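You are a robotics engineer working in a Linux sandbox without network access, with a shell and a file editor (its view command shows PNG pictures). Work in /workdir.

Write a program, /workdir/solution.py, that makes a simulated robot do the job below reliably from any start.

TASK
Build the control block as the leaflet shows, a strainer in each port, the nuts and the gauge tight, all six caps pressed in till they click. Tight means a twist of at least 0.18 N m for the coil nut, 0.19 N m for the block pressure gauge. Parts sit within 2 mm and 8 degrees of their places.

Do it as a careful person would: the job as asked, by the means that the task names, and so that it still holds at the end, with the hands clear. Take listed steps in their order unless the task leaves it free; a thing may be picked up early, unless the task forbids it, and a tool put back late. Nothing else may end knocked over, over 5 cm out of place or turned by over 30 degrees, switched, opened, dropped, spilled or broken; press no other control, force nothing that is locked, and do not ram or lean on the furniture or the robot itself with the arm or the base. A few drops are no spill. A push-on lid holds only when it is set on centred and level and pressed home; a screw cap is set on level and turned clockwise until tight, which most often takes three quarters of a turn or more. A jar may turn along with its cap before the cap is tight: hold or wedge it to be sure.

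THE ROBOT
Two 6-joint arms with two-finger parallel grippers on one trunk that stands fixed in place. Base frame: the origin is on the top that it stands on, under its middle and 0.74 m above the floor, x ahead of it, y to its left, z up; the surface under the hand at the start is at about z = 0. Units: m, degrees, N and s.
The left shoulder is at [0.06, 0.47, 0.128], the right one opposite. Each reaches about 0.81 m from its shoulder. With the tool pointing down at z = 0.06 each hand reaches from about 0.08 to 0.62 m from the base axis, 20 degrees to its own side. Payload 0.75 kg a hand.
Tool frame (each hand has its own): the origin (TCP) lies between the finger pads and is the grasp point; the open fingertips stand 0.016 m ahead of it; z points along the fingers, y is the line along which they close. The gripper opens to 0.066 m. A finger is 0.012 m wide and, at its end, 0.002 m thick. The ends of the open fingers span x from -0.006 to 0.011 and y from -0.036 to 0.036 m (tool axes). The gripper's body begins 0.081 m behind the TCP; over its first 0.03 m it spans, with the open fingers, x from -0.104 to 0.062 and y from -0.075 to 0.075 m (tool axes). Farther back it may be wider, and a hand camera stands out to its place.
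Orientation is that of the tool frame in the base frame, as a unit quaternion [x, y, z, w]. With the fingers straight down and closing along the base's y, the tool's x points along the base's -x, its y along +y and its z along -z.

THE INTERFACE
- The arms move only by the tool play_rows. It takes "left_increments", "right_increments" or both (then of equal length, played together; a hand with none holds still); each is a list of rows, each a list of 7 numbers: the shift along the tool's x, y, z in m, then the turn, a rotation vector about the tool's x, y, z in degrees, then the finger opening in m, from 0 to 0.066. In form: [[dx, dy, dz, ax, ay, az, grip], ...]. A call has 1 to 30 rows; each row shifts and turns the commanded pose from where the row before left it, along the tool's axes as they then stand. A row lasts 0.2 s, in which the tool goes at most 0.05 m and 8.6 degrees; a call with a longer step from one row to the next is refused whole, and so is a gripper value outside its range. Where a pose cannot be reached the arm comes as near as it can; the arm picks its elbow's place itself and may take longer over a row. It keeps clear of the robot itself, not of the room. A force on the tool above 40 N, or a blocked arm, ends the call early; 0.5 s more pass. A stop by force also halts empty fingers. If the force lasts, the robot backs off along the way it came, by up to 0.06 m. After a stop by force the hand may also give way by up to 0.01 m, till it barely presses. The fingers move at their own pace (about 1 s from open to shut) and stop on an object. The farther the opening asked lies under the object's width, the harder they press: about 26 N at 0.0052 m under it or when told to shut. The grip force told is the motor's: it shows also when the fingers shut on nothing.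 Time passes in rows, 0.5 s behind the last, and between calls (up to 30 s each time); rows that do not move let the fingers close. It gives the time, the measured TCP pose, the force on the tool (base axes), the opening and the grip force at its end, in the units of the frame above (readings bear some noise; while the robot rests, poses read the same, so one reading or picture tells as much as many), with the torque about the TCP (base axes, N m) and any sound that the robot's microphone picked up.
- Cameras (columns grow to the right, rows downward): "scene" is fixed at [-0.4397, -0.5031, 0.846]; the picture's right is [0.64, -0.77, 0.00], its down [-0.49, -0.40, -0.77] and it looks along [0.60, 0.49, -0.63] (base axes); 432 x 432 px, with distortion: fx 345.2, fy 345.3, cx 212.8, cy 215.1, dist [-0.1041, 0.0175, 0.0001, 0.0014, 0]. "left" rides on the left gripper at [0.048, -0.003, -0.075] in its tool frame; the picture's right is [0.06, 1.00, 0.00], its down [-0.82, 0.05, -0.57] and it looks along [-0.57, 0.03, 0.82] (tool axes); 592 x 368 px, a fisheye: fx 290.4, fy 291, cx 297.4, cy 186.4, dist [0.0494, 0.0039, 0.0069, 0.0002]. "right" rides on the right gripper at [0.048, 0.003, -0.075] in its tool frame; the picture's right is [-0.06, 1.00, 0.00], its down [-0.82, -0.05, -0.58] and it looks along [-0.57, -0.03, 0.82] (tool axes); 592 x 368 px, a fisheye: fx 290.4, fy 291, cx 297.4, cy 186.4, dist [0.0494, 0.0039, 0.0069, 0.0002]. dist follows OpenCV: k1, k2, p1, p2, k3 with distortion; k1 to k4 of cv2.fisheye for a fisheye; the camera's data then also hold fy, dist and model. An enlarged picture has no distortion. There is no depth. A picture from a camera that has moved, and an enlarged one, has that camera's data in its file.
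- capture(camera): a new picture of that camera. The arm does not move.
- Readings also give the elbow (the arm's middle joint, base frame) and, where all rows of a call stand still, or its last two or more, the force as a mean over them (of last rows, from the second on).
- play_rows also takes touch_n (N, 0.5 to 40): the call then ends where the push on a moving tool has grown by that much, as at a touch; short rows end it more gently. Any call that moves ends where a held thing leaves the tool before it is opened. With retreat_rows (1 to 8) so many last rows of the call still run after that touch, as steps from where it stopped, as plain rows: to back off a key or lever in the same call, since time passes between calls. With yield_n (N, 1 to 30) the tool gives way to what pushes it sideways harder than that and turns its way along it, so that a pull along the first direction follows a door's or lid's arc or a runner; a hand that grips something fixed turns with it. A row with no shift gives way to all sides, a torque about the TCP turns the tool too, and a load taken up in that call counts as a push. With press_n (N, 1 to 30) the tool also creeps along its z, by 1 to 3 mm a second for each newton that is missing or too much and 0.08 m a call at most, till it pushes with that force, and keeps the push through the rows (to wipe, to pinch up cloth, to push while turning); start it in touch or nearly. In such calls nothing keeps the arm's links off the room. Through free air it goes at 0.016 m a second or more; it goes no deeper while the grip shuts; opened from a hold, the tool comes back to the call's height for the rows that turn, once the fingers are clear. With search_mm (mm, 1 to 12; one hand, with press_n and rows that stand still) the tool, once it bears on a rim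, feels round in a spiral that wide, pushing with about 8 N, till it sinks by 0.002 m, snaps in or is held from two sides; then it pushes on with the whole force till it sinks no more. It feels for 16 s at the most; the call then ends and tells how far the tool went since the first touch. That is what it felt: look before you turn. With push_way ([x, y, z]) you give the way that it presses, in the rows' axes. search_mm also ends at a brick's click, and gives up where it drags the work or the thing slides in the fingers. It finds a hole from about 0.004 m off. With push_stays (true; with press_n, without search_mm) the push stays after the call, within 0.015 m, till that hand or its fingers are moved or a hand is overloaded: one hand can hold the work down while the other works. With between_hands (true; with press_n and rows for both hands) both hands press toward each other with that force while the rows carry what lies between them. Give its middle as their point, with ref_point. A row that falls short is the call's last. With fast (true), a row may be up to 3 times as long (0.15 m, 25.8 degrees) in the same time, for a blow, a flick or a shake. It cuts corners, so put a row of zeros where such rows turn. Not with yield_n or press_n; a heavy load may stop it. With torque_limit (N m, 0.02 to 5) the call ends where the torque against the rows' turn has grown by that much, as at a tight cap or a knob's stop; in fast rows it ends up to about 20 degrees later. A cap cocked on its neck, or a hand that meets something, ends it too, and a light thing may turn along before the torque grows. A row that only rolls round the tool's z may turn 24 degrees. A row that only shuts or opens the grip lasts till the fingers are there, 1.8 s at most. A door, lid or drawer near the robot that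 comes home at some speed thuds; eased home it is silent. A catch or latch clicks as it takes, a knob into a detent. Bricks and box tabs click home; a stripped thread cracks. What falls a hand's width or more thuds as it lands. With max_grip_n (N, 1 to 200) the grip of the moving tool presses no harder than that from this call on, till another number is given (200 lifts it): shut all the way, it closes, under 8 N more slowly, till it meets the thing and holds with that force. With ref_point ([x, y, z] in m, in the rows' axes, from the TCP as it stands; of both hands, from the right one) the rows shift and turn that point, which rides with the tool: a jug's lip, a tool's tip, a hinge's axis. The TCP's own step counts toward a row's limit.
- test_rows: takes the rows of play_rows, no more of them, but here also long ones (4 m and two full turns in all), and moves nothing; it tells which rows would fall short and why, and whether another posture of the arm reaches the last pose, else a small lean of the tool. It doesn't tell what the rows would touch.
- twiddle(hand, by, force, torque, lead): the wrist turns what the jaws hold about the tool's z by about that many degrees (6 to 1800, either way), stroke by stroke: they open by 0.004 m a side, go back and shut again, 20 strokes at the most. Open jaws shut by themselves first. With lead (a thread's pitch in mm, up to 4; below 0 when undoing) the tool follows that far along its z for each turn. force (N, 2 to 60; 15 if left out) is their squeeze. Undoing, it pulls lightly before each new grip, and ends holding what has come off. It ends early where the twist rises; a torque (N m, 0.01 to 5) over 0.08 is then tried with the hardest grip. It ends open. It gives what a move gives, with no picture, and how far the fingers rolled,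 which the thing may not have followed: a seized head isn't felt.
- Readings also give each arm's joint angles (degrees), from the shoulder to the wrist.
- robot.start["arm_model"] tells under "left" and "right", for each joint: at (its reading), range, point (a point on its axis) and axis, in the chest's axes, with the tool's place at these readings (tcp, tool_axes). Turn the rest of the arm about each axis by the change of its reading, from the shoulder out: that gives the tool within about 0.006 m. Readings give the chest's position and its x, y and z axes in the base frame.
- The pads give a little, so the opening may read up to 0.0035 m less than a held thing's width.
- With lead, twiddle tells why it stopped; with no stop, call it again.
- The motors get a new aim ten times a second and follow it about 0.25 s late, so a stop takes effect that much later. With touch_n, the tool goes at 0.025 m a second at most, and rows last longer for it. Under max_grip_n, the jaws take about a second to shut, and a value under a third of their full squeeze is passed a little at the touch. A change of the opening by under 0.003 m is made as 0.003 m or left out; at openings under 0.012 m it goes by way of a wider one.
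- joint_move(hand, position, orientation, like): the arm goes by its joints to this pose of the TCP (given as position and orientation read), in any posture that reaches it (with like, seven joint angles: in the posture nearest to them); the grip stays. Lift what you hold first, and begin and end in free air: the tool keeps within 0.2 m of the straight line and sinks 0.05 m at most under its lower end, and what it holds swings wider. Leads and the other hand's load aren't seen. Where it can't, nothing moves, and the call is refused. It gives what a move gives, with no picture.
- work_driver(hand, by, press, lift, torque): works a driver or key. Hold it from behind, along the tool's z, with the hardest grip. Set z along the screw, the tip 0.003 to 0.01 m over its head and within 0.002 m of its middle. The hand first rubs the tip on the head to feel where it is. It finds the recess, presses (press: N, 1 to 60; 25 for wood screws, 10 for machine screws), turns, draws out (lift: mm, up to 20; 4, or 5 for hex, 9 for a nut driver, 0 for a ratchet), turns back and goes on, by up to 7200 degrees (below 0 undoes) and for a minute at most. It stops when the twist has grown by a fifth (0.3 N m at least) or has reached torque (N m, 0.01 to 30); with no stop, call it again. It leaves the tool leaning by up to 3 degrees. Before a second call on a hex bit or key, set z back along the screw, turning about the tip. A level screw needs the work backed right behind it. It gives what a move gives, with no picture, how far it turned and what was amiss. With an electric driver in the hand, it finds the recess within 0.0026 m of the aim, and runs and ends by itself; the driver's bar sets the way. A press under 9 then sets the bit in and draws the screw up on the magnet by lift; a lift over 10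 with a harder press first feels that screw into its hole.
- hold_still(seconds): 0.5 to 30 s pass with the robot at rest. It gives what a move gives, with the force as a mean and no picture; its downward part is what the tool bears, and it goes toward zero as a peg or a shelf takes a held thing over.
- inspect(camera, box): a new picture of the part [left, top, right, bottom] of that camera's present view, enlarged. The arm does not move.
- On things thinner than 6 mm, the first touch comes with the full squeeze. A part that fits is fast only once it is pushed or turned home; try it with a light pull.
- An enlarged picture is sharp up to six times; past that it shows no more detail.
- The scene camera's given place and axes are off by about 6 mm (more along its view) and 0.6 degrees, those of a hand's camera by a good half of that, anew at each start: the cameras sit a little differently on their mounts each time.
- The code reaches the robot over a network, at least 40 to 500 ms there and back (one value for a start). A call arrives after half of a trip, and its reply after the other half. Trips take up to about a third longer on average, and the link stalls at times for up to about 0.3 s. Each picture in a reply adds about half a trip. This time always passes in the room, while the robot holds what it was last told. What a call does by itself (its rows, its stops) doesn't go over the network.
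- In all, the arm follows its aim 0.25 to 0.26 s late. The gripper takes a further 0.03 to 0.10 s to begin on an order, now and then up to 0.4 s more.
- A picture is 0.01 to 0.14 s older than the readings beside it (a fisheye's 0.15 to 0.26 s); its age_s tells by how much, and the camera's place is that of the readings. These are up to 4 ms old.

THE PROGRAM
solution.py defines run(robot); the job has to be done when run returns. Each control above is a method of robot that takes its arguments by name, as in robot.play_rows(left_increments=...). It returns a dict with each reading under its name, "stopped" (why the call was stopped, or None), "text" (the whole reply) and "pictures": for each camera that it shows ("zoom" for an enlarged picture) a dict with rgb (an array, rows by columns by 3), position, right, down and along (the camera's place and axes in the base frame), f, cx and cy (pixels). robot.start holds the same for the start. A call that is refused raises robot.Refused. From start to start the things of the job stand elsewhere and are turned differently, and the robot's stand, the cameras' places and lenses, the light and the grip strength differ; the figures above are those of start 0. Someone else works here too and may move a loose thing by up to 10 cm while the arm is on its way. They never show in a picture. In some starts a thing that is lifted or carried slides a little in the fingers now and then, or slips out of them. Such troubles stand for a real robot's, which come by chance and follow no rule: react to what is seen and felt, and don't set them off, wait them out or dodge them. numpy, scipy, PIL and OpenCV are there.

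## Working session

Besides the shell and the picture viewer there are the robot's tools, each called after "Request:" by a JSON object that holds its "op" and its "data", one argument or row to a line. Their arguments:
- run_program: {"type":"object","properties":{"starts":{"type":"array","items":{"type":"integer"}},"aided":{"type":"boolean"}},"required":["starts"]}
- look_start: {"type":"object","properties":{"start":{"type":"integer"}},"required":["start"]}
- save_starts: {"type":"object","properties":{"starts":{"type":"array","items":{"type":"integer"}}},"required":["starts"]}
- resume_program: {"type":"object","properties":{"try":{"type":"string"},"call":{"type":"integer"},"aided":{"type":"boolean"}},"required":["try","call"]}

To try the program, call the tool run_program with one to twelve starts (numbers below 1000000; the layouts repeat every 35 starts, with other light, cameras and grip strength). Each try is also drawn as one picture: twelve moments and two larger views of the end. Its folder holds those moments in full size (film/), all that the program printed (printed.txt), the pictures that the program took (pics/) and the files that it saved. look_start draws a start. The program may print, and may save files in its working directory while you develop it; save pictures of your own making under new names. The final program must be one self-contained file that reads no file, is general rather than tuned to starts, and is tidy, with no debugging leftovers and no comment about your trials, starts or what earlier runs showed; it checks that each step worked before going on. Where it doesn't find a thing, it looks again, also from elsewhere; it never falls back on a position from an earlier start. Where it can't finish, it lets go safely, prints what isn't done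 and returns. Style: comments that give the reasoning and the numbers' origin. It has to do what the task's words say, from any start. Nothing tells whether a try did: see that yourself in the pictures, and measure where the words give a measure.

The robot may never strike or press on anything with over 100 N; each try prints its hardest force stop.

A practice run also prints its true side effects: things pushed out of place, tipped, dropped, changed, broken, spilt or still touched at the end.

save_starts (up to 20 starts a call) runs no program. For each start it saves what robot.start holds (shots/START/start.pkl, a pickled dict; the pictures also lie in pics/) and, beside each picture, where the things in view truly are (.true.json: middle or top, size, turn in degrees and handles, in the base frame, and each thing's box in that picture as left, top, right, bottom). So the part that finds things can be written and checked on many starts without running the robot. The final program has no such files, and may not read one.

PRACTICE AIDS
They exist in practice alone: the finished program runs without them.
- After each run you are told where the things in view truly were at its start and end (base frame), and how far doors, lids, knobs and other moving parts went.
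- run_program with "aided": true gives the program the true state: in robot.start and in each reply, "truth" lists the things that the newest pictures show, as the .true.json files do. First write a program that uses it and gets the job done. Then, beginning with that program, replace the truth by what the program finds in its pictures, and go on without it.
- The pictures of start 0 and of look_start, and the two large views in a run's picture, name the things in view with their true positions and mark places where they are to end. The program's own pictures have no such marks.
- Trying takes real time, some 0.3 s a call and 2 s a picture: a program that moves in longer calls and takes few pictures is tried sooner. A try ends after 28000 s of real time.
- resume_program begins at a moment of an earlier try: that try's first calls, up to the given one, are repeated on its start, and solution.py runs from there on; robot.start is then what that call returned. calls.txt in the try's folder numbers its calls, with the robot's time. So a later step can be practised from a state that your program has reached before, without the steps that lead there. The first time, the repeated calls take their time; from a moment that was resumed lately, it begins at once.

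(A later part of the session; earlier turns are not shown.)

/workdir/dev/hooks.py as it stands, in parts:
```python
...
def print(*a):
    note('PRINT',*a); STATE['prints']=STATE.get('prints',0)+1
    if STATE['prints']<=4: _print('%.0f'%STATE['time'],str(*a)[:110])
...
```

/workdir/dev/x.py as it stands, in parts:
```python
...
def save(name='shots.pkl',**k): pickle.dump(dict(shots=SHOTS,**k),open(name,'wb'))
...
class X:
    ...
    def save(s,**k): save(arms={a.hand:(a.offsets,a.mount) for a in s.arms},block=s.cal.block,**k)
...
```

Request:
{"op": "run_program", "data": {
  "starts": [64,65,66,67,68,69,70,72,73,75,76,77],
  "aided": false
}}

```text
start 64: the program ran to its end; ended at 1997 s after 1046 calls; force stops 0; side effects: none; picture: runs/041_start64/film.png
truly, at the start (base frame, m): coil spacer middle [0.167, -0.054, 0.005], turned 98.0 degrees; valve coil middle [0.428, 0.071, 0.022], turned 175.0 degrees; port strainer middle [0.186, -0.179, 0.011], turned 4.0 degrees; coil spacer middle [0.115, 0.17, 0.005], turned 16.0 degrees; valve coil middle [0.256, 0.192, 0.022], turned -167.0 degrees; port strainer middle [0.238, -0.112, 0.011], turned 12.0 degrees; coil spacer middle [0.138, 0.088, 0.005], turned -127.0 degrees; valve coil middle [0.237, 0.394, 0.022], turned 151.0 degrees; port strainer middle [0.296, -0.273, 0.011], turned 86.0 degrees; coil nut middle [0.118, 0.352, 0.007], turned -171.0 degrees; terminal cap middle [0.148, -0.275, 0.01], turned -15.0 degrees; block port cap middle [0.217, -0.488, 0.012], turned -170.0 degrees; coil nut middle [0.395, 0.335, 0.007], turned -149.0 degrees; terminal cap middle [0.446, -0.098, 0.01], turned -164.0 degrees; block port cap middle [0.442, -0.187, 0.012], turned 107.0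 degrees; coil nut middle [0.348, 0.146, 0.007], turned 89.0 degrees
truly, at the end (base frame, m): coil spacer middle [0.345, -0.065, 0.07], turned 49.0 degrees; valve coil middle [0.334, 0.065, 0.096], turned -90.0 degrees; port strainer middle [0.284, -0.098, 0.036], turned 54.0 degrees; coil spacer middle [0.345, 0.065, 0.07], turned 178.0 degrees; valve coil middle [0.334, 0.0, 0.096], turned -90.0 degrees; port strainer middle [0.284, -0.033, 0.036], turned 74.0 degrees; coil spacer middle [0.345, 0.0, 0.07], turned -87.0 degrees; valve coil middle [0.334, -0.065, 0.096], turned -90.0 degrees; port strainer middle [0.284, 0.032, 0.036], turned -172.0 degrees; coil nut middle [0.345, -0.065, 0.125], turned 33.0 degrees; terminal cap middle [0.314, -0.065, 0.106], turned -53.0 degrees; block port cap middle [0.284, -0.098, 0.061], turned 12.0 degrees; coil nut middle [0.345, 0.065, 0.125], turned -32.0 degrees; terminal cap middle [0.314, 0.0, 0.106], turned -58.0 degrees; block port cap middle [0.284, 0.032, 0.061], turned 98.0 degrees; coil nut middle [0.345, 0.0, 0.125], turned -152.0 degrees
spacer: the spacer is not as it was seen before
spacer: the spacer is not as it was seen before

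start 65: the program ran to its end; ended at 2201 s after 1137 calls; force stops 0; side effects: none; picture: runs/041_start65/film.png
truly, at the start (base frame, m): coil spacer middle [0.226, 0.043, 0.005], turned 70.0 degrees; valve coil middle [0.161, 0.033, 0.022], turned -18.0 degrees; port strainer middle [0.202, -0.419, 0.011], turned 103.0 degrees; coil spacer middle [0.394, 0.397, 0.005], turned -149.0 degrees; valve coil middle [0.489, 0.258, 0.022], turned 10.0 degrees; port strainer middle [0.434, -0.297, 0.011], turned 157.0 degrees; coil spacer middle [0.157, 0.168, 0.005], turned -7.0 degrees; valve coil middle [0.29, 0.431, 0.022], turned -119.0 degrees; port strainer middle [0.236, -0.053, 0.011], turned 27.0 degrees; coil nut middle [0.095, 0.31, 0.007], turned -161.0 degrees; terminal cap middle [0.13, -0.265, 0.01], turned -126.0 degrees; block port cap middle [0.074, -0.218, 0.012], turned -45.0 degrees; coil nut middle [0.219, -0.014, 0.007], turned -1.0 degrees; terminal cap middle [0.244, -0.473, 0.01], turned -18.0 degrees; block port cap middle [0.222, -0.104, 0.012], turned -120.0 degrees; coil nut middle [0.356, 0.199, 0.007], turned -150.0 degrees
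truly, at the end (base frame, m): coil spacer middle [0.345, -0.066, 0.07], turned 90.0 degrees; valve coil middle [0.334, -0.065, 0.096], turned -90.0 degrees; coil spacer middle [0.345, 0.065, 0.07], turned 16.0 degrees; valve coil middle [0.334, 0.0, 0.096], turned -90.0 degrees; port strainer middle [0.284, -0.097, 0.036], turned -151.0 degrees; coil spacer middle [0.345, 0.0, 0.07], turned 23.0 degrees; valve coil middle [0.333, 0.066, 0.096], turned -96.0 degrees; port strainer middle [0.284, -0.033, 0.036], turned 43.0 degrees; coil nut middle [0.345, 0.0, 0.125], turned 28.0 degrees; terminal cap middle [0.313, 0.068, 0.106], turned -174.0 degrees; block port cap middle [0.284, -0.098, 0.061], turned -134.0 degrees; coil nut middle [0.345, -0.065, 0.125], turned -174.0 degrees; terminal cap middle [0.314, -0.065, 0.106], turned -169.0 degrees; block port cap middle [0.284, 0.032, 0.061], turned -153.0 degrees; coil nut middle [0.345, 0.065, 0.125], turned -94.0 degrees; terminal cap middle [0.314, 0.0, 0.106], turned -171.0 degrees
port cap: the port cap is not as it was seen before
nut: stopped in row 6 (left hand): the held thing left the tool; the commanded pose is now the measured one
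nut: it spins without getting tight

start 66: the program ran to its end; ended at 1827 s after 977 calls; force stops 0; side effects: none; picture: runs/041_start66/film.png
truly, at the start (base frame, m): coil spacer middle [0.177, -0.064, 0.005], turned 0.0 degrees; valve coil middle [0.161, 0.33, 0.022], turned 43.0 degrees; port strainer middle [0.351, -0.039, 0.011], turned 22.0 degrees; coil spacer middle [0.36, 0.01, 0.005], turned -39.0 degrees; valve coil middle [0.307, 0.435, 0.022], turned -64.0 degrees; port strainer middle [0.354, -0.158, 0.011], turned -159.0 degrees; coil spacer middle [0.266, 0.203, 0.005], turned -64.0 degrees; valve coil middle [0.184, 0.129, 0.022], turned 3.0 degrees; port strainer middle [0.197, -0.11, 0.011], turned 137.0 degrees; coil nut middle [0.069, 0.043, 0.007], turned 170.0 degrees; terminal cap middle [-0.009, -0.294, 0.01], turned 133.0 degrees; block port cap middle [0.167, -0.261, 0.012], turned 124.0 degrees; coil nut middle [0.159, 0.259, 0.007], turned -115.0 degrees; terminal cap middle [0.109, -0.029, 0.01], turned -58.0 degrees; block port cap middle [0.135, -0.141, 0.012], turned -83.0 degrees; coil nut middle [0.38, 0.375, 0.007], turned -179.0 degrees
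truly, at the end (base frame, m): coil spacer middle [0.295, -0.015, 0.07], turned -170.0 degrees; valve coil middle [0.283, -0.015, 0.096], turned -90.0 degrees; port strainer middle [0.234, 0.083, 0.036], turned -90.0 degrees; coil spacer middle [0.295, 0.115, 0.07], turned 81.0 degrees; valve coil middle [0.284, 0.115, 0.096], turned -90.0 degrees; port strainer middle [0.234, -0.047, 0.036], turned -169.0 degrees; coil spacer middle [0.295, 0.05, 0.07], turned -164.0 degrees; valve coil middle [0.284, 0.05, 0.096], turned -90.0 degrees; port strainer middle [0.234, 0.018, 0.036], turned -110.0 degrees; coil nut middle [0.295, -0.015, 0.125], turned 46.0 degrees; terminal cap middle [0.263, -0.015, 0.106], turned -173.0 degrees; block port cap middle [0.234, 0.017, 0.061], turned 133.0 degrees; coil nut middle [0.295, 0.05, 0.125], turned 112.0 degrees; terminal cap middle [0.264, 0.05, 0.106], turned -33.0 degrees; block port cap middle [0.234, -0.048, 0.061], turned -173.0 degrees; coil nut middle [0.295, 0.115, 0.125], turned -81.0 degrees

start 67: the program ran to its end; ended at 1668 s after 984 calls; force stops 0; side effects: none; picture: runs/041_start67/film.png
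truly, at the start (base frame, m): coil spacer middle [0.334, 0.311, 0.005], turned 27.0 degrees; valve coil middle [0.249, 0.265, 0.022], turned -166.0 degrees; port strainer middle [0.321, -0.251, 0.011], turned -118.0 degrees; coil spacer middle [0.187, 0.079, 0.005], turned -128.0 degrees; valve coil middle [0.248, 0.129, 0.022], turned 1.0 degrees; port strainer middle [0.094, -0.086, 0.011], turned -60.0 degrees; coil spacer middle [0.006, 0.177, 0.005], turned -79.0 degrees; valve coil middle [0.14, 0.338, 0.022], turned -111.0 degrees; port strainer middle [0.131, -0.081, 0.011], turned -177.0 degrees; coil nut middle [0.145, -0.21, 0.007], turned -119.0 degrees; terminal cap middle [0.22, -0.42, 0.01], turned -118.0 degrees; block port cap middle [0.349, -0.105, 0.012], turned 29.0 degrees; coil nut middle [0.402, 0.232, 0.007], turned -157.0 degrees; terminal cap middle [0.11, -0.315, 0.01], turned 75.0 degrees; block port cap middle [0.173, -0.275, 0.012], turned -150.0 degrees; coil nut middle [0.353, 0.036, 0.007], turned 178.0 degrees
truly, at the end (base frame, m): coil spacer middle [0.295, -0.05, 0.07], turned -123.0 degrees; valve coil middle [0.284, -0.05, 0.096], turned -91.0 degrees; coil spacer middle [0.295, -0.115, 0.07], turned 82.0 degrees; valve coil middle [0.284, -0.115, 0.096], turned -90.0 degrees; port strainer middle [0.234, -0.148, 0.036], turned 174.0 degrees; valve coil middle [0.283, 0.015, 0.096], turned -90.0 degrees; port strainer middle [0.234, -0.017, 0.036], turned -124.0 degrees; coil nut middle [0.295, -0.115, 0.125], turned 55.0 degrees; terminal cap middle [0.264, -0.115, 0.106], turned -52.0 degrees; block port cap middle [0.234, -0.018, 0.061], turned -50.0 degrees; coil nut middle [0.295, 0.015, 0.125], turned 32.0 degrees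; terminal cap middle [0.263, 0.015, 0.106], turned -12.0 degrees; block port cap middle [0.234, -0.083, 0.061], turned 150.0 degrees; coil nut middle [0.295, -0.05, 0.125], turned -15.0 degrees; terminal cap middle [0.264, -0.05, 0.106], turned 177.0 degrees; block port cap middle [0.234, -0.148, 0.061], turned 17.0 degrees
nut: stopped in row 7 (right hand): the held thing left the tool; the commanded pose is now the measured one

start 68: the program ran to its end; ended at 1706 s after 1031 calls; force stops 0; side effects: none; picture: runs/041_start68/film.png
truly, at the start (base frame, m): coil spacer middle [0.112, 0.329, 0.005], turned -140.0 degrees; valve coil middle [0.202, 0.07, 0.022], turned -17.0 degrees; port strainer middle [0.251, -0.147, 0.011], turned 81.0 degrees; coil spacer middle [0.186, 0.438, 0.005], turned -11.0 degrees; valve coil middle [0.421, 0.116, 0.022], turned 42.0 degrees; port strainer middle [0.296, -0.223, 0.011], turned -116.0 degrees; coil spacer middle [0.128, 0.123, 0.005], turned 170.0 degrees; valve coil middle [0.398, 0.266, 0.022], turned 2.0 degrees; port strainer middle [0.432, 0.027, 0.011], turned -155.0 degrees; coil nut middle [0.276, 0.276, 0.007], turned -160.0 degrees; terminal cap middle [0.299, -0.109, 0.01], turned -66.0 degrees; block port cap middle [0.491, -0.152, 0.012], turned 15.0 degrees; coil nut middle [0.193, 0.305, 0.007], turned -7.0 degrees; terminal cap middle [0.122, 0.01, 0.01], turned 125.0 degrees; block port cap middle [0.158, -0.094, 0.012], turned -36.0 degrees; coil nut middle [0.196, 0.184, 0.007], turned -14.0 degrees
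truly, at the end (base frame, m): coil spacer middle [0.344, 0.1, 0.07], turned 121.0 degrees; valve coil middle [0.333, 0.035, 0.096], turned -90.0 degrees; port strainer middle [0.284, 0.067, 0.036], turned 105.0 degrees; coil spacer middle [0.345, 0.165, 0.07], turned 169.0 degrees; valve coil middle [0.333, 0.1, 0.096], turned -90.0 degrees; port strainer middle [0.284, 0.002, 0.036], turned 178.0 degrees; coil spacer middle [0.345, 0.035, 0.07], turned -140.0 degrees; valve coil middle [0.334, 0.165, 0.096], turned -91.0 degrees; port strainer middle [0.284, 0.132, 0.036], turned -122.0 degrees; coil nut middle [0.345, 0.1, 0.125], turned 72.0 degrees; terminal cap middle [0.314, 0.165, 0.106], turned -11.0 degrees; block port cap middle [0.284, 0.002, 0.061], turned -35.0 degrees; coil nut middle [0.345, 0.035, 0.125], turned -80.0 degrees; terminal cap middle [0.313, 0.035, 0.106], turned 2.0 degrees; block port cap middle [0.284, 0.132, 0.061], turned 114.0 degrees; coil nut middle [0.345, 0.165, 0.125], turned -95.0 degrees
coil: stopped in row 5 (left hand): the held thing left the tool; the commanded pose is now the measured one
coil: the coil is not as it was seen before
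coil: the coil has slid in the fingers

start 69: the program ran to its end; ended at 1662 s after 964 calls; force stops 0; side effects: none; picture: runs/041_start69/film.png
truly, at the start (base frame, m): coil spacer middle [0.209, 0.156, 0.005], turned -169.0 degrees; valve coil middle [0.18, 0.05, 0.022], turned 28.0 degrees; port strainer middle [0.415, -0.162, 0.011], turned 11.0 degrees; coil spacer middle [0.074, 0.193, 0.005], turned 100.0 degrees; valve coil middle [0.367, 0.33, 0.022], turned 36.0 degrees; port strainer middle [0.172, -0.046, 0.011], turned 87.0 degrees; coil spacer middle [0.418, 0.173, 0.005], turned -164.0 degrees; valve coil middle [0.276, 0.172, 0.022], turned -148.0 degrees; port strainer middle [0.217, -0.255, 0.011], turned -20.0 degrees; coil nut middle [0.37, 0.237, 0.007], turned -71.0 degrees; terminal cap middle [0.244, 0.005, 0.01], turned 91.0 degrees; block port cap middle [0.104, -0.328, 0.012], turned 70.0 degrees; coil nut middle [0.15, 0.158, 0.007], turned 59.0 degrees; terminal cap middle [0.09, -0.136, 0.01], turned 35.0 degrees; block port cap middle [0.384, -0.5, 0.012], turned -48.0 degrees; coil nut middle [0.494, 0.302, 0.007], turned -47.0 degrees
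truly, at the end (base frame, m): coil spacer middle [0.345, -0.065, 0.07], turned 91.0 degrees; valve coil middle [0.334, -0.065, 0.096], turned -90.0 degrees; port strainer middle [0.284, -0.032, 0.036], turned 40.0 degrees; valve coil middle [0.333, 0.0, 0.096], turned -90.0 degrees; port strainer middle [0.284, 0.032, 0.036], turned -12.0 degrees; coil spacer middle [0.345, 0.065, 0.07], turned 136.0 degrees; valve coil middle [0.334, 0.065, 0.096], turned -91.0 degrees; port strainer middle [0.284, -0.097, 0.036], turned -73.0 degrees; coil nut middle [0.345, -0.065, 0.125], turned 129.0 degrees; terminal cap middle [0.314, -0.065, 0.106], turned -13.0 degrees; block port cap middle [0.284, -0.033, 0.061], turned 10.0 degrees; coil nut middle [0.345, 0.065, 0.125], turned 146.0 degrees; terminal cap middle [0.314, 0.065, 0.106], turned -3.0 degrees; block port cap middle [0.284, 0.032, 0.061], turned 43.0 degrees; coil nut middle [0.345, 0.0, 0.125], turned -66.0 degrees; terminal cap middle [0.313, 0.0, 0.106], turned 12.0 degrees

start 70: the program ran to its end; ended at 1847 s after 1008 calls; force stops 0; side effects: none; picture: runs/041_start70/film.png
truly, at the start (base frame, m): coil spacer middle [0.184, 0.102, 0.005], turned 27.0 degrees; valve coil middle [0.425, 0.115, 0.022], turned -122.0 degrees; port strainer middle [0.266, -0.265, 0.011], turned -142.0 degrees; coil spacer middle [0.276, 0.356, 0.005], turned -27.0 degrees; valve coil middle [0.43, 0.314, 0.022], turned 60.0 degrees; port strainer middle [0.159, -0.19, 0.011], turned 44.0 degrees; coil spacer middle [0.091, 0.331, 0.005], turned 29.0 degrees; valve coil middle [0.316, 0.483, 0.022], turned -22.0 degrees; port strainer middle [0.272, -0.313, 0.011], turned -31.0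 degrees; coil nut middle [0.235, 0.102, 0.007], turned -87.0 degrees; terminal cap middle [0.223, -0.315, 0.01], turned 178.0 degrees; block port cap middle [0.079, 0.051, 0.012], turned -49.0 degrees; coil nut middle [0.056, 0.22, 0.007], turned 105.0 degrees; terminal cap middle [0.142, 0.018, 0.01], turned -8.0 degrees; block port cap middle [0.245, -0.18, 0.012], turned 159.0 degrees; coil nut middle [0.153, 0.279, 0.007], turned 60.0 degrees
truly, at the end (base frame, m): coil spacer middle [0.345, 0.115, 0.07], turned -112.0 degrees; valve coil middle [0.333, -0.014, 0.096], turned -90.0 degrees; port strainer middle [0.284, 0.083, 0.036], turned -74.0 degrees; coil spacer middle [0.345, 0.05, 0.07], turned -158.0 degrees; valve coil middle [0.333, 0.115, 0.096], turned -90.0 degrees; port strainer middle [0.284, 0.017, 0.036], turned -177.0 degrees; coil spacer middle [0.344, -0.015, 0.07], turned -51.0 degrees; valve coil middle [0.334, 0.05, 0.096], turned -91.0 degrees; port strainer middle [0.284, -0.047, 0.036], turned -175.0 degrees; coil nut middle [0.345, -0.015, 0.125], turned -163.0 degrees; terminal cap middle [0.313, 0.116, 0.106], turned 18.0 degrees; block port cap middle [0.284, 0.082, 0.061], turned 175.0 degrees; coil nut middle [0.345, 0.05, 0.125], turned 53.0 degrees; terminal cap middle [0.314, 0.051, 0.106], turned 171.0 degrees; block port cap middle [0.284, -0.048, 0.061], turned 19.0 degrees; coil nut middle [0.345, 0.115, 0.125], turned -71.0 degrees

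start 72: the program ran to its end; ended at 1722 s after 950 calls; force stops 0; side effects: none; picture: runs/041_start72/film.png
truly, at the start (base frame, m): coil spacer middle [0.081, 0.049, 0.005], turned 117.0 degrees; valve coil middle [0.352, 0.28, 0.022], turned -152.0 degrees; port strainer middle [0.413, 0.119, 0.011], turned -99.0 degrees; coil spacer middle [0.216, 0.096, 0.005], turned 148.0 degrees; valve coil middle [0.252, 0.368, 0.022], turned 60.0 degrees; port strainer middle [0.138, 0.073, 0.011], turned 159.0 degrees; coil spacer middle [0.27, 0.535, 0.005], turned 59.0 degrees; valve coil middle [0.433, 0.523, 0.022], turned 19.0 degrees; port strainer middle [0.447, -0.064, 0.011], turned -7.0 degrees; coil nut middle [0.238, 0.189, 0.007], turned -116.0 degrees; terminal cap middle [0.422, 0.059, 0.01], turned -38.0 degrees; block port cap middle [0.401, -0.089, 0.012], turned -136.0 degrees; coil nut middle [0.264, 0.305, 0.007], turned 172.0 degrees; terminal cap middle [0.225, -0.119, 0.01], turned 1.0 degrees; block port cap middle [0.113, -0.241, 0.012], turned -104.0 degrees; coil nut middle [0.127, 0.279, 0.007], turned 157.0 degrees
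truly, at the end (base frame, m): coil spacer middle [0.345, 0.035, 0.07], turned -154.0 degrees; valve coil middle [0.334, 0.1, 0.096], turned -90.0 degrees; port strainer middle [0.284, 0.067, 0.036], turned -11.0 degrees; coil spacer middle [0.346, 0.1, 0.07], turned 147.0 degrees; valve coil middle [0.333, 0.036, 0.096], turned -90.0 degrees; port strainer middle [0.284, 0.132, 0.036], turned -24.0 degrees; coil spacer middle [0.345, 0.165, 0.07], turned -22.0 degrees; valve coil middle [0.334, 0.165, 0.096], turned -90.0 degrees; port strainer middle [0.284, 0.003, 0.036], turned -55.0 degrees; coil nut middle [0.345, 0.165, 0.125], turned -110.0 degrees; terminal cap middle [0.314, 0.165, 0.106], turned 12.0 degrees; block port cap middle [0.284, 0.067, 0.061], turned 94.0 degrees; coil nut middle [0.345, 0.035, 0.125], turned 21.0 degrees; terminal cap middle [0.313, 0.036, 0.106], turned -7.0 degrees; block port cap middle [0.284, 0.002, 0.061], turned 46.0 degrees; coil nut middle [0.345, 0.1, 0.125], turned -113.0 degrees
coil: the coil is not as it was seen before

start 73: the program ran to its end; ended at 1836 s after 974 calls; force stops 0; side effects: none; picture: runs/041_start73/film.png
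truly, at the start (base frame, m): coil spacer middle [0.425, 0.348, 0.005], turned 159.0 degrees; valve coil middle [0.311, 0.299, 0.022], turned 111.0 degrees; port strainer middle [0.474, -0.332, 0.011], turned 5.0 degrees; coil spacer middle [0.161, 0.11, 0.005], turned 71.0 degrees; valve coil middle [0.48, 0.443, 0.022], turned 73.0 degrees; port strainer middle [0.07, -0.336, 0.011], turned -84.0 degrees; coil spacer middle [0.332, 0.388, 0.005], turned 145.0 degrees; valve coil middle [0.332, 0.554, 0.022], turned 137.0 degrees; port strainer middle [0.403, 0.114, 0.011], turned 44.0 degrees; coil nut middle [0.399, 0.164, 0.007], turned 38.0 degrees; terminal cap middle [0.279, -0.388, 0.01], turned -23.0 degrees; block port cap middle [0.435, 0.009, 0.012], turned -101.0 degrees; coil nut middle [0.234, 0.126, 0.007], turned -120.0 degrees; terminal cap middle [0.08, 0.142, 0.01], turned 111.0 degrees; block port cap middle [0.175, -0.027, 0.012], turned 56.0 degrees; coil nut middle [0.141, 0.256, 0.007], turned -126.0 degrees
truly, at the end (base frame, m): coil spacer middle [0.345, 0.165, 0.07], turned -131.0 degrees; valve coil middle [0.333, 0.035, 0.096], turned -90.0 degrees; coil spacer middle [0.345, 0.035, 0.07], turned 81.0 degrees; valve coil middle [0.333, 0.165, 0.096], turned -90.0 degrees; coil spacer middle [0.345, 0.1, 0.07], turned 165.0 degrees; valve coil middle [0.334, 0.1, 0.096], turned -91.0 degrees; port strainer middle [0.284, 0.132, 0.036], turned -102.0 degrees; coil nut middle [0.345, 0.165, 0.125], turned 44.0 degrees; terminal cap middle [0.314, 0.101, 0.106], turned -71.0 degrees; block port cap middle [0.284, 0.133, 0.061], turned 149.0 degrees; coil nut middle [0.345, 0.035, 0.125], turned -89.0 degrees; terminal cap middle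 [0.313, 0.165, 0.106], turned 14.0 degrees; block port cap middle [0.284, 0.068, 0.061], turned 176.0 degrees; coil nut middle [0.345, 0.1, 0.125], turned -148.0 degrees; terminal cap middle [0.313, 0.035, 0.106], turned -177.0 degrees; block port cap middle [0.284, 0.002, 0.061], turned 106.0 degrees

start 75: the program ran to its end; ended at 1903 s after 1066 calls; force stops 0; side effects: none; picture: runs/041_start75/film.png
truly, at the start (base frame, m): coil spacer middle [0.337, 0.327, 0.005], turned -21.0 degrees; valve coil middle [0.091, 0.212, 0.022], turned -95.0 degrees; port strainer middle [0.427, -0.219, 0.011], turned -174.0 degrees; coil spacer middle [0.336, 0.469, 0.005], turned -118.0 degrees; valve coil middle [0.159, 0.281, 0.022], turned -178.0 degrees; port strainer middle [0.39, -0.316, 0.011], turned -22.0 degrees; coil spacer middle [0.364, 0.22, 0.005], turned 103.0 degrees; valve coil middle [0.023, 0.291, 0.022], turned -60.0 degrees; port strainer middle [0.085, -0.046, 0.011], turned 95.0 degrees; coil nut middle [0.147, -0.064, 0.007], turned -4.0 degrees; terminal cap middle [0.16, 0.145, 0.01], turned -164.0 degrees; block port cap middle [0.147, -0.136, 0.012], turned 167.0 degrees; coil nut middle [0.362, 0.107, 0.007], turned 72.0 degrees; terminal cap middle [0.163, -0.329, 0.01], turned 168.0 degrees; block port cap middle [-0.018, -0.145, 0.012], turned 29.0 degrees; coil nut middle [0.472, 0.404, 0.007], turned -89.0 degrees
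truly, at the end (base frame, m): coil spacer middle [0.295, 0.05, 0.07], turned -71.0 degrees; valve coil middle [0.284, 0.115, 0.096], turned -90.0 degrees; port strainer middle [0.234, 0.018, 0.036], turned -76.0 degrees; coil spacer middle [0.295, -0.015, 0.07], turned -159.0 degrees; valve coil middle [0.283, 0.05, 0.096], turned -90.0 degrees; port strainer middle [0.234, -0.048, 0.036], turned -158.0 degrees; coil spacer middle [0.295, 0.115, 0.07], turned 42.0 degrees; valve coil middle [0.283, -0.014, 0.096], turned -90.0 degrees; port strainer middle [0.234, 0.082, 0.036], turned 7.0 degrees; coil nut middle [0.295, 0.05, 0.125], turned 44.0 degrees; terminal cap middle [0.263, 0.05, 0.106], turned 112.0 degrees; block port cap middle [0.234, 0.018, 0.061], turned 127.0 degrees; coil nut middle [0.295, -0.015, 0.125], turned -98.0 degrees; terminal cap middle [0.264, 0.115, 0.106], turned -35.0 degrees; block port cap middle [0.234, -0.047, 0.061], turned 39.0 degrees; coil nut middle [0.295, 0.115, 0.125], turned 168.0 degrees
gauge: the gauge is not as it was seen before

start 76: the program ran to its end; ended at 1706 s after 956 calls; force stops 0; side effects: none; picture: runs/041_start76/film.png
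truly, at the start (base frame, m): coil spacer middle [0.09, 0.04, 0.005], turned 89.0 degrees; valve coil middle [0.21, 0.117, 0.022], turned -142.0 degrees; port strainer middle [0.225, -0.26, 0.011], turned 130.0 degrees; coil spacer middle [0.119, 0.339, 0.005], turned -31.0 degrees; valve coil middle [0.413, 0.383, 0.022], turned 43.0 degrees; port strainer middle [0.244, -0.116, 0.011], turned 130.0 degrees; coil spacer middle [0.216, 0.2, 0.005], turned -155.0 degrees; valve coil middle [0.311, 0.419, 0.022], turned 93.0 degrees; port strainer middle [0.163, -0.308, 0.011], turned 128.0 degrees; coil nut middle [0.405, 0.106, 0.007], turned 157.0 degrees; terminal cap middle [0.4, 0.055, 0.009], turned -70.0 degrees; block port cap middle [0.198, -0.092, 0.012], turned 163.0 degrees; coil nut middle [0.249, 0.273, 0.007], turned 75.0 degrees; terminal cap middle [0.177, -0.005, 0.01], turned -106.0 degrees; block port cap middle [0.085, -0.17, 0.012], turned 8.0 degrees; coil nut middle [0.24, 0.406, 0.007], turned -137.0 degrees
truly, at the end (base frame, m): coil spacer middle [0.345, 0.165, 0.07], turned -82.0 degrees; valve coil middle [0.333, 0.165, 0.096], turned -91.0 degrees; coil spacer middle [0.345, 0.035, 0.07], turned -121.0 degrees; valve coil middle [0.333, 0.035, 0.096], turned -90.0 degrees; port strainer middle [0.284, 0.133, 0.036], turned -124.0 degrees; coil spacer middle [0.346, 0.1, 0.07], turned -176.0 degrees; valve coil middle [0.334, 0.1, 0.096], turned -90.0 degrees; coil nut middle [0.345, 0.165, 0.125], turned 147.0 degrees; terminal cap middle [0.313, 0.035, 0.106], turned 20.0 degrees; block port cap middle [0.284, 0.132, 0.061], turned -96.0 degrees; coil nut middle [0.345, 0.1, 0.125], turned -26.0 degrees; terminal cap middle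 [0.314, 0.1, 0.106], turned -174.0 degrees; block port cap middle [0.284, 0.067, 0.061], turned 148.0 degrees; coil nut middle [0.345, 0.035, 0.125], turned 171.0 degrees; terminal cap middle [0.313, 0.166, 0.106], turned -35.0 degrees; block port cap middle [0.284, 0.002, 0.061], turned 173.0 degrees

start 77: the program ran to its end; ended at 1615 s after 1005 calls; force stops 0; side effects: none; picture: runs/041_start77/film.png
truly, at the start (base frame, m): coil spacer middle [0.31, 0.233, 0.005], turned 155.0 degrees; valve coil middle [0.212, -0.076, 0.022], turned 171.0 degrees; port strainer middle [0.154, -0.129, 0.011], turned -60.0 degrees; coil spacer middle [0.582, 0.282, 0.005], turned -18.0 degrees; valve coil middle [0.402, 0.188, 0.022], turned 113.0 degrees; port strainer middle [0.453, 0.049, 0.011], turned -10.0 degrees; coil spacer middle [0.391, 0.291, 0.005], turned -176.0 degrees; valve coil middle [0.061, 0.288, 0.022], turned -160.0 degrees; port strainer middle [0.206, -0.352, 0.011], turned -152.0 degrees; coil nut middle [0.297, 0.47, 0.007], turned 169.0 degrees; terminal cap middle [0.195, -0.158, 0.01], turned 162.0 degrees; block port cap middle [0.405, -0.074, 0.012], turned -2.0 degrees; coil nut middle [0.479, 0.287, 0.007], turned -33.0 degrees; terminal cap middle [0.128, -0.068, 0.01], turned 0.0 degrees; block port cap middle [0.41, -0.164, 0.012], turned -69.0 degrees; coil nut middle [0.257, 0.182, 0.007], turned 145.0 degrees
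truly, at the end (base frame, m): coil spacer middle [0.345, 0.0, 0.07], turned -26.0 degrees; valve coil middle [0.333, -0.065, 0.096], turned -90.0 degrees; port strainer middle [0.284, -0.097, 0.036], turned -100.0 degrees; coil spacer middle [0.345, -0.065, 0.07], turned -38.0 degrees; valve coil middle [0.333, 0.001, 0.096], turned -90.0 degrees; port strainer middle [0.284, 0.032, 0.036], turned 112.0 degrees; coil spacer middle [0.345, 0.065, 0.07], turned 34.0 degrees; valve coil middle [0.333, 0.065, 0.096], turned -90.0 degrees; port strainer middle [0.284, -0.033, 0.036], turned -45.0 degrees; coil nut middle [0.345, 0.0, 0.125], turned -46.0 degrees; terminal cap middle [0.313, 0.001, 0.106], turned 3.0 degrees; block port cap middle [0.284, -0.098, 0.061], turned -132.0 degrees; coil nut middle [0.345, 0.065, 0.125], turned 123.0 degrees; terminal cap middle [0.313, -0.065, 0.106], turned 7.0 degrees; block port cap middle [0.284, -0.033, 0.061], turned -49.0 degrees; coil nut middle [0.345, -0.065, 0.125], turned 29.0 degrees
```

```bash
cd /workdir && cmp solution.py tmp/solution_v10.py && echo same; for s in 64 65 66 67 68 69 70 72 73 75 76 77; do echo "== $s"; cat runs/041_start$s/printed.txt; done; ls runs/041_start65 runs/041_start65/film
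```

```text
same
== 64
spacer: the spacer is not as it was seen before
spacer: the spacer is not as it was seen before
== 65
port cap: the port cap is not as it was seen before
nut: stopped in row 6 (left hand): the held thing left the tool; the commanded pose is now the measured one
nut: it spins without getting tight
== 66
== 67
nut: stopped in row 7 (right hand): the held thing left the tool; the commanded pose is now the measured one
== 68
coil: stopped in row 5 (left hand): the held thing left the tool; the commanded pose is now the measured one
coil: the coil is not as it was seen before
coil: the coil has slid in the fingers
== 69
== 70
== 72
coil: the coil is not as it was seen before
== 73
== 75
gauge: the gauge is not as it was seen before
== 76
== 77
runs/041_start65:
calls.txt
film
film.png
pics
printed.txt
solution.py

runs/041_start65/film:
00_0s.png
01_58s.png
02_122s.png
03_203s.png
04_324s.png
05_511s.png
06_784s.png
07_1024s.png
08_1265s.png
09_1479s.png
10_1824s.png
11_2201s.png
```

View /workdir/runs/041_start65/film.png

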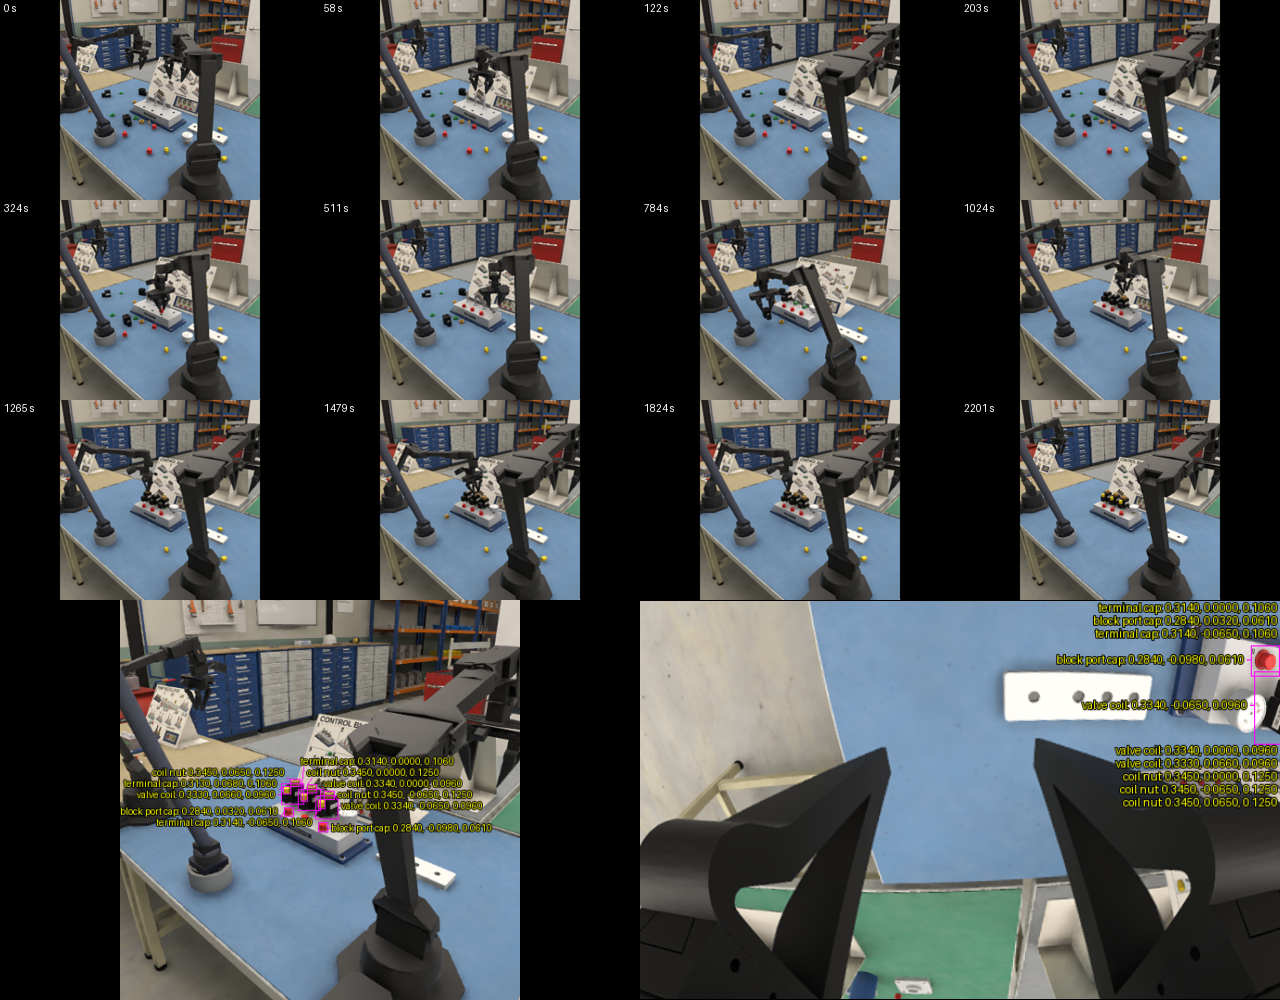

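```bash
cd /workdir && ls runs/041_start64/pics | tail -5; ls runs/041_start64/pics | wc -l; tail -12 runs/041_start64/calls.txt | cut -c1-200; grep -n "^def \|^class \|^    def " solution.py
```

```text
985_zoom.png
988_zoom.json
988_zoom.png
998_zoom.json
998_zoom.png
298
1035 1975.9 s joint_move
1036 1976.9 s joint_move
1037 1978.0 s joint_move
1038 1979.0 s joint_move
1039 1980.9 s play_rows
1040 1983.4 s play_rows
1041 1985.5 s play_rows
1042 1987.5 s play_rows
1043 1988.8 s play_rows
1044 1991.3 s play_rows
1045 1991.6 s inspect
1046 1996.5 s play_rows
26:class Setback(Exception):
32:def about(axis, angle):
45:def turn(rotvec):
49:def rotvec(R):
53:def pose(p=(0, 0, 0), R=np.eye(3)):
59:def inv(T):
63:def apply(T, X):
67:def nudge(x):
72:def offset(A, B):
78:def moved(T, shift):
82:def pivoted(point, motion):
87:def unit(v):
91:def angle_between(a, b):
95:def swing(a, b):
100:def heading(v):
104:def wrap(a):
108:def downward(yaw, lean=0.0):
123:def shoulder(hand):
127:def links(hand, q):
138:def forward(hand, q):
142:def jacobian(hand, q, point=(0, 0, 0)):
148:def inverse(hand, T):
165:class View:
168:    def __init__(self, picture, arm):
177:    def in_tool(self):
181:    def camera(self):
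184:    def pixels(self, Y):
187:    def on_level(self, uv, z):
194:    def cover(self, lumps, camera):
206:    def covered(self, lumps, camera=None):
214:def camera_pose(picture):
219:def finger_corners(width, grow):
226:class Outline:
229:    def __init__(self):
232:    def add(self, points, along, outward, tint, sign):
237:    def circle(self, centre, radius, count, tint=BRIGHT, sign=0, slope=0.0):
243:    def line(self, a, b, outward, count, tint=BRIGHT, sign=0):
247:    def flanks(self, eye, foot, radius, height, count, tint=BRIGHT, sign=0):
255:    def arrays(self):
259:def behind_box(eye, X, low, high):
266:def behind_cylinder(eye, X, centre, radius, z0, z1):
276:def edge_candidates(view, uv, normal, tint, sign, reach):
294:def visible_outline(view, outline, T):
306:class Fit:
314:    def __init__(self, view, outline, placing, spread, reaches, slack=1.0):
350:def block_outline(eye):
382:def fit_block(view, guess, shift, tilt, reaches):
391:def search_block(view):
420:class Calibration:
432:    def __init__(self, arms):
437:    def add(self, view, fit):
449:    def solve(self):
459:    def misfit(self, x):
479:class Shape:
489:    def __init__(self, name, colour, tint, turns, lumps, holds, polarity=1):
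496:    def outline(self, eye):
508:    def spins(self, rest):
512:    def fit(self, view, placing, spread, reaches):
516:class Turned(Shape):
521:    def __init__(self, name, colour, tint, profile, circles, across, tilts, polarity=1):
534:    def inside(self, X):
538:    def edges(self, eye):
553:class Strainer(Turned):
556:    def edges(self, eye):
566:class Coil(Shape):
575:    def __init__(self):
584:    def inside(self, X):
592:    def edges(self, eye):
635:class Arm:
646:    def __init__(self, robot, hand):
659:    def read(self, reply):
672:    def tool_at(self, q):
676:    def tool(self):
679:    def joints_for(self, T):
682:    def allows(self, q):
685:    def look(self, point=None, radius=0.06):
697:    def send(self, rows, **options):
706:    def play(self, aims):
718:    def set_grip(self, width):
722:    def holding(self):
727:    def snapped(self):
731:    def admits(self, T):
737:    def by_joints(self, aim):
745:    def sync(self):
752:    def lagged(self, target, way):
758:    def steps(self, waypoints, stride=0.035):
772:    def follow(self, waypoints):
776:    def glide(self, T, step=0.012):
784:    def rise(self, height):
790:    def hop(self, T, free=True):
810:    def settle(self, T, tolerance, rise, point=PAD, tries=6):
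827:    def push(self, forces, point):
842:    def roll(self, by, step=22 * DEG, **options):
854:class Solid:
857:    def __init__(self, T, low, high, round=False):
868:    def distance(self, X):
877:def post(T, foot, radius, height):
881:def block_solids(T):
893:def leaflet_solids(T):
899:def rack_solids(T):
903:def robot_solids():
911:def finger_balls(width):
932:def clearance(arm, q, balls, solids):
947:def level_slab(top):
951:def within_reach(arm, T):
965:def plan_route(arm, goal, solids, balls):
975:    def free(q):
980:    def passable(a, b):
1013:def colour_masks(view, hidden):
1039:def underside(shape, T):
1045:class Part:
1048:    def __init__(self, shape, T, rest=0, weight=0.0):
1052:    def middle(self):
1055:    def lumps(self):
1058:    def solids(self):
1061:    def keep_ends(self, earlier):
1066:    def refit(self, view, sideways, upward, angle, reaches):
1075:    def settle(self, eye):
1080:    def showing(self, view, hidden):
1092:def lumps_of(parts):
1096:class Blob:
1099:    def __init__(self, view, contour, hidden):
1104:    def slide(self, parts):
1125:    def refit(self, part, upward):
1133:def promising(parts, overlaps, most):
1144:def both_ways(part):
1151:def explain_blob(blob, shapes):
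1168:def crossing(eyes, points):
1175:def explain_perched(blobs, shape, level):
1197:def contours_of(mask, noise=3, gaps=3, specks=3):
1207:def find_parts(view, masks, hidden):
1229:def telltale(view, shape, hidden):
1234:def stray_blobs(view, shape, hidden, distance):
1245:def find_footprint(sights, frame, size, level):
1276:def looking_at(point, yaw, lean, distance):
1282:def stock(shape):
1287:class Bench:
1296:    def __init__(self, robot):
1304:    def block(self):
1307:    def solids(self, but=None):
1311:    def go(self, arm, T, grip=None):
1318:    def park(self, arm):
1322:    def travel(self, arm, T, grip):
1334:    def calibrate(self):
1369:    def find_block(self):
1386:    def hidden(self, view, camera=None):
1390:    def hiding(self, view, shape, point, but=None):
1401:    def cells(self, step):
1407:    def open_spots(self, shape, near):
1418:    def in_sight(self, view, camera, cells):
1429:    def scan(self, cells, interest, distance=0.32):
1452:    def survey(self, views):
1458:    def map_anew(self, views):
1474:    def missing(self, shape):
1478:    def look_anew(self, point, distance, before):
1497:    def over_block(self):
1505:    def search(self, shape, near=None):
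1528:    def strays(self, view, shape, cells):
1541:    def study(self, shape, view, point, leaning=False):
1572:    def reconsider(self, part):
1581:    def update(self, view):
1605:    def confirm(self, view, planned):
1636:class Seat:
1640:    def __init__(self, shape, home, mouth, handed):
1646:    def at_home(self):
1651:def grips_of(shape):
1664:def headroom(tools, width, level):
1670:def opening_for(arm, tool, width, solids):
1678:def standing_over(level, solids):
1683:def strain(value, easy, most):
1689:def effort(arm, tools, width, solids, heights, level=0.0):
1712:class Planner:
1719:    def __init__(self, bench, shape, whim=0.0):
1725:    def reckon(self, places, grips, widths, solids, heights, lean, level=0.0, bearable=np.inf):
1741:    def at_rest(self, places, grips, widths, but=None, bearable=np.inf):
1745:    def at_seat(self, seat, grips, widths, but=None):
1752:    def relays(self, lying):
1759:    def regrips(self, relays):
1763:    def onward(self, seat, regrips, but=None):
1771:    def choose_pick(self, parts, seats):
1789:    def choose_release(self, arm, seat):
1806:def examine(arm):
1825:def pick(bench, arm, part, grip, width):
1827:    def grasp():
1858:def bring(bench, arm, place, height):
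1868:def lower(arm, place, gap, tolerance):
1877:def let_go(bench, arm):
1882:def set_down(bench, arm, place, rest):
1896:def put_aside(bench, arm):
1908:def height_in_seat(bench, view, seat, heights):
1938:def peck(arm, mouth, depth):
1957:def insert(bench, arm, seat, place):
1959:    def above():
1980:def upright_arm(bench, point, width, solids):
1990:def push_home(bench, seat):
2009:def tighten(bench, seat):
2016:    def poised(height):
2020:    def astray():
2024:    def take_hold(roll):
2039:    def stroke():
2049:    def nip():
2079:class Job:
2083:    def __init__(self, robot):
2086:    def lay_out(self):
2095:    def undone(self):
2098:    def work(self):
2115:    def advance(self, seats, setbacks):
2148:    def views_of(self, seat):
2159:    def occupied(self, seat, view):
2169:    def finish(self, seat):
2197:    def take_back(self, seat):
2203:    def aim_at_socket(self, n):
2213:    def find(self, seats):
2224:    def recover(self):
2240:    def leave(self):
2258:def run(robot):
```

```bash
cd /workdir && python3 - <<'E'
import glob
from PIL import Image, ImageDraw
S=[64,65,66,67,68,69,70,72,73,75,76,77]
sheet=Image.new('RGB',(4*400,3*300))
for i,s in enumerate(S):
    f=sorted(glob.glob(f'runs/041_start{s}/film/*.png'))[-1]
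    im=Image.open(f).convert('RGB')
    print(s,f,im.size)
    w,h=im.size
    im=im.crop((int(w*.2),int(h*.3),int(w*.84),int(h*.78))).resize((400,300),Image.LANCZOS)
    ImageDraw.Draw(im).text((4,4),str(s),fill=(255,255,0))
    sheet.paste(im,((i%4)*400,(i//4)*300))
sheet.save('tmp/ends041.png')
E
```

```text
64 runs/041_start64/film/11_1997s.png (640, 400)
65 runs/041_start65/film/11_2201s.png (640, 400)
66 runs/041_start66/film/11_1827s.png (640, 400)
67 runs/041_start67/film/11_1668s.png (640, 400)
68 runs/041_start68/film/11_1706s.png (640, 400)
69 runs/041_start69/film/11_1662s.png (640, 400)
70 runs/041_start70/film/11_1847s.png (640, 400)
72 runs/041_start72/film/11_1722s.png (640, 400)
73 runs/041_start73/film/11_1836s.png (640, 400)
75 runs/041_start75/film/11_1903s.png (640, 400)
76 runs/041_start76/film/11_1706s.png (640, 400)
77 runs/041_start77/film/11_1615s.png (640, 400)
```

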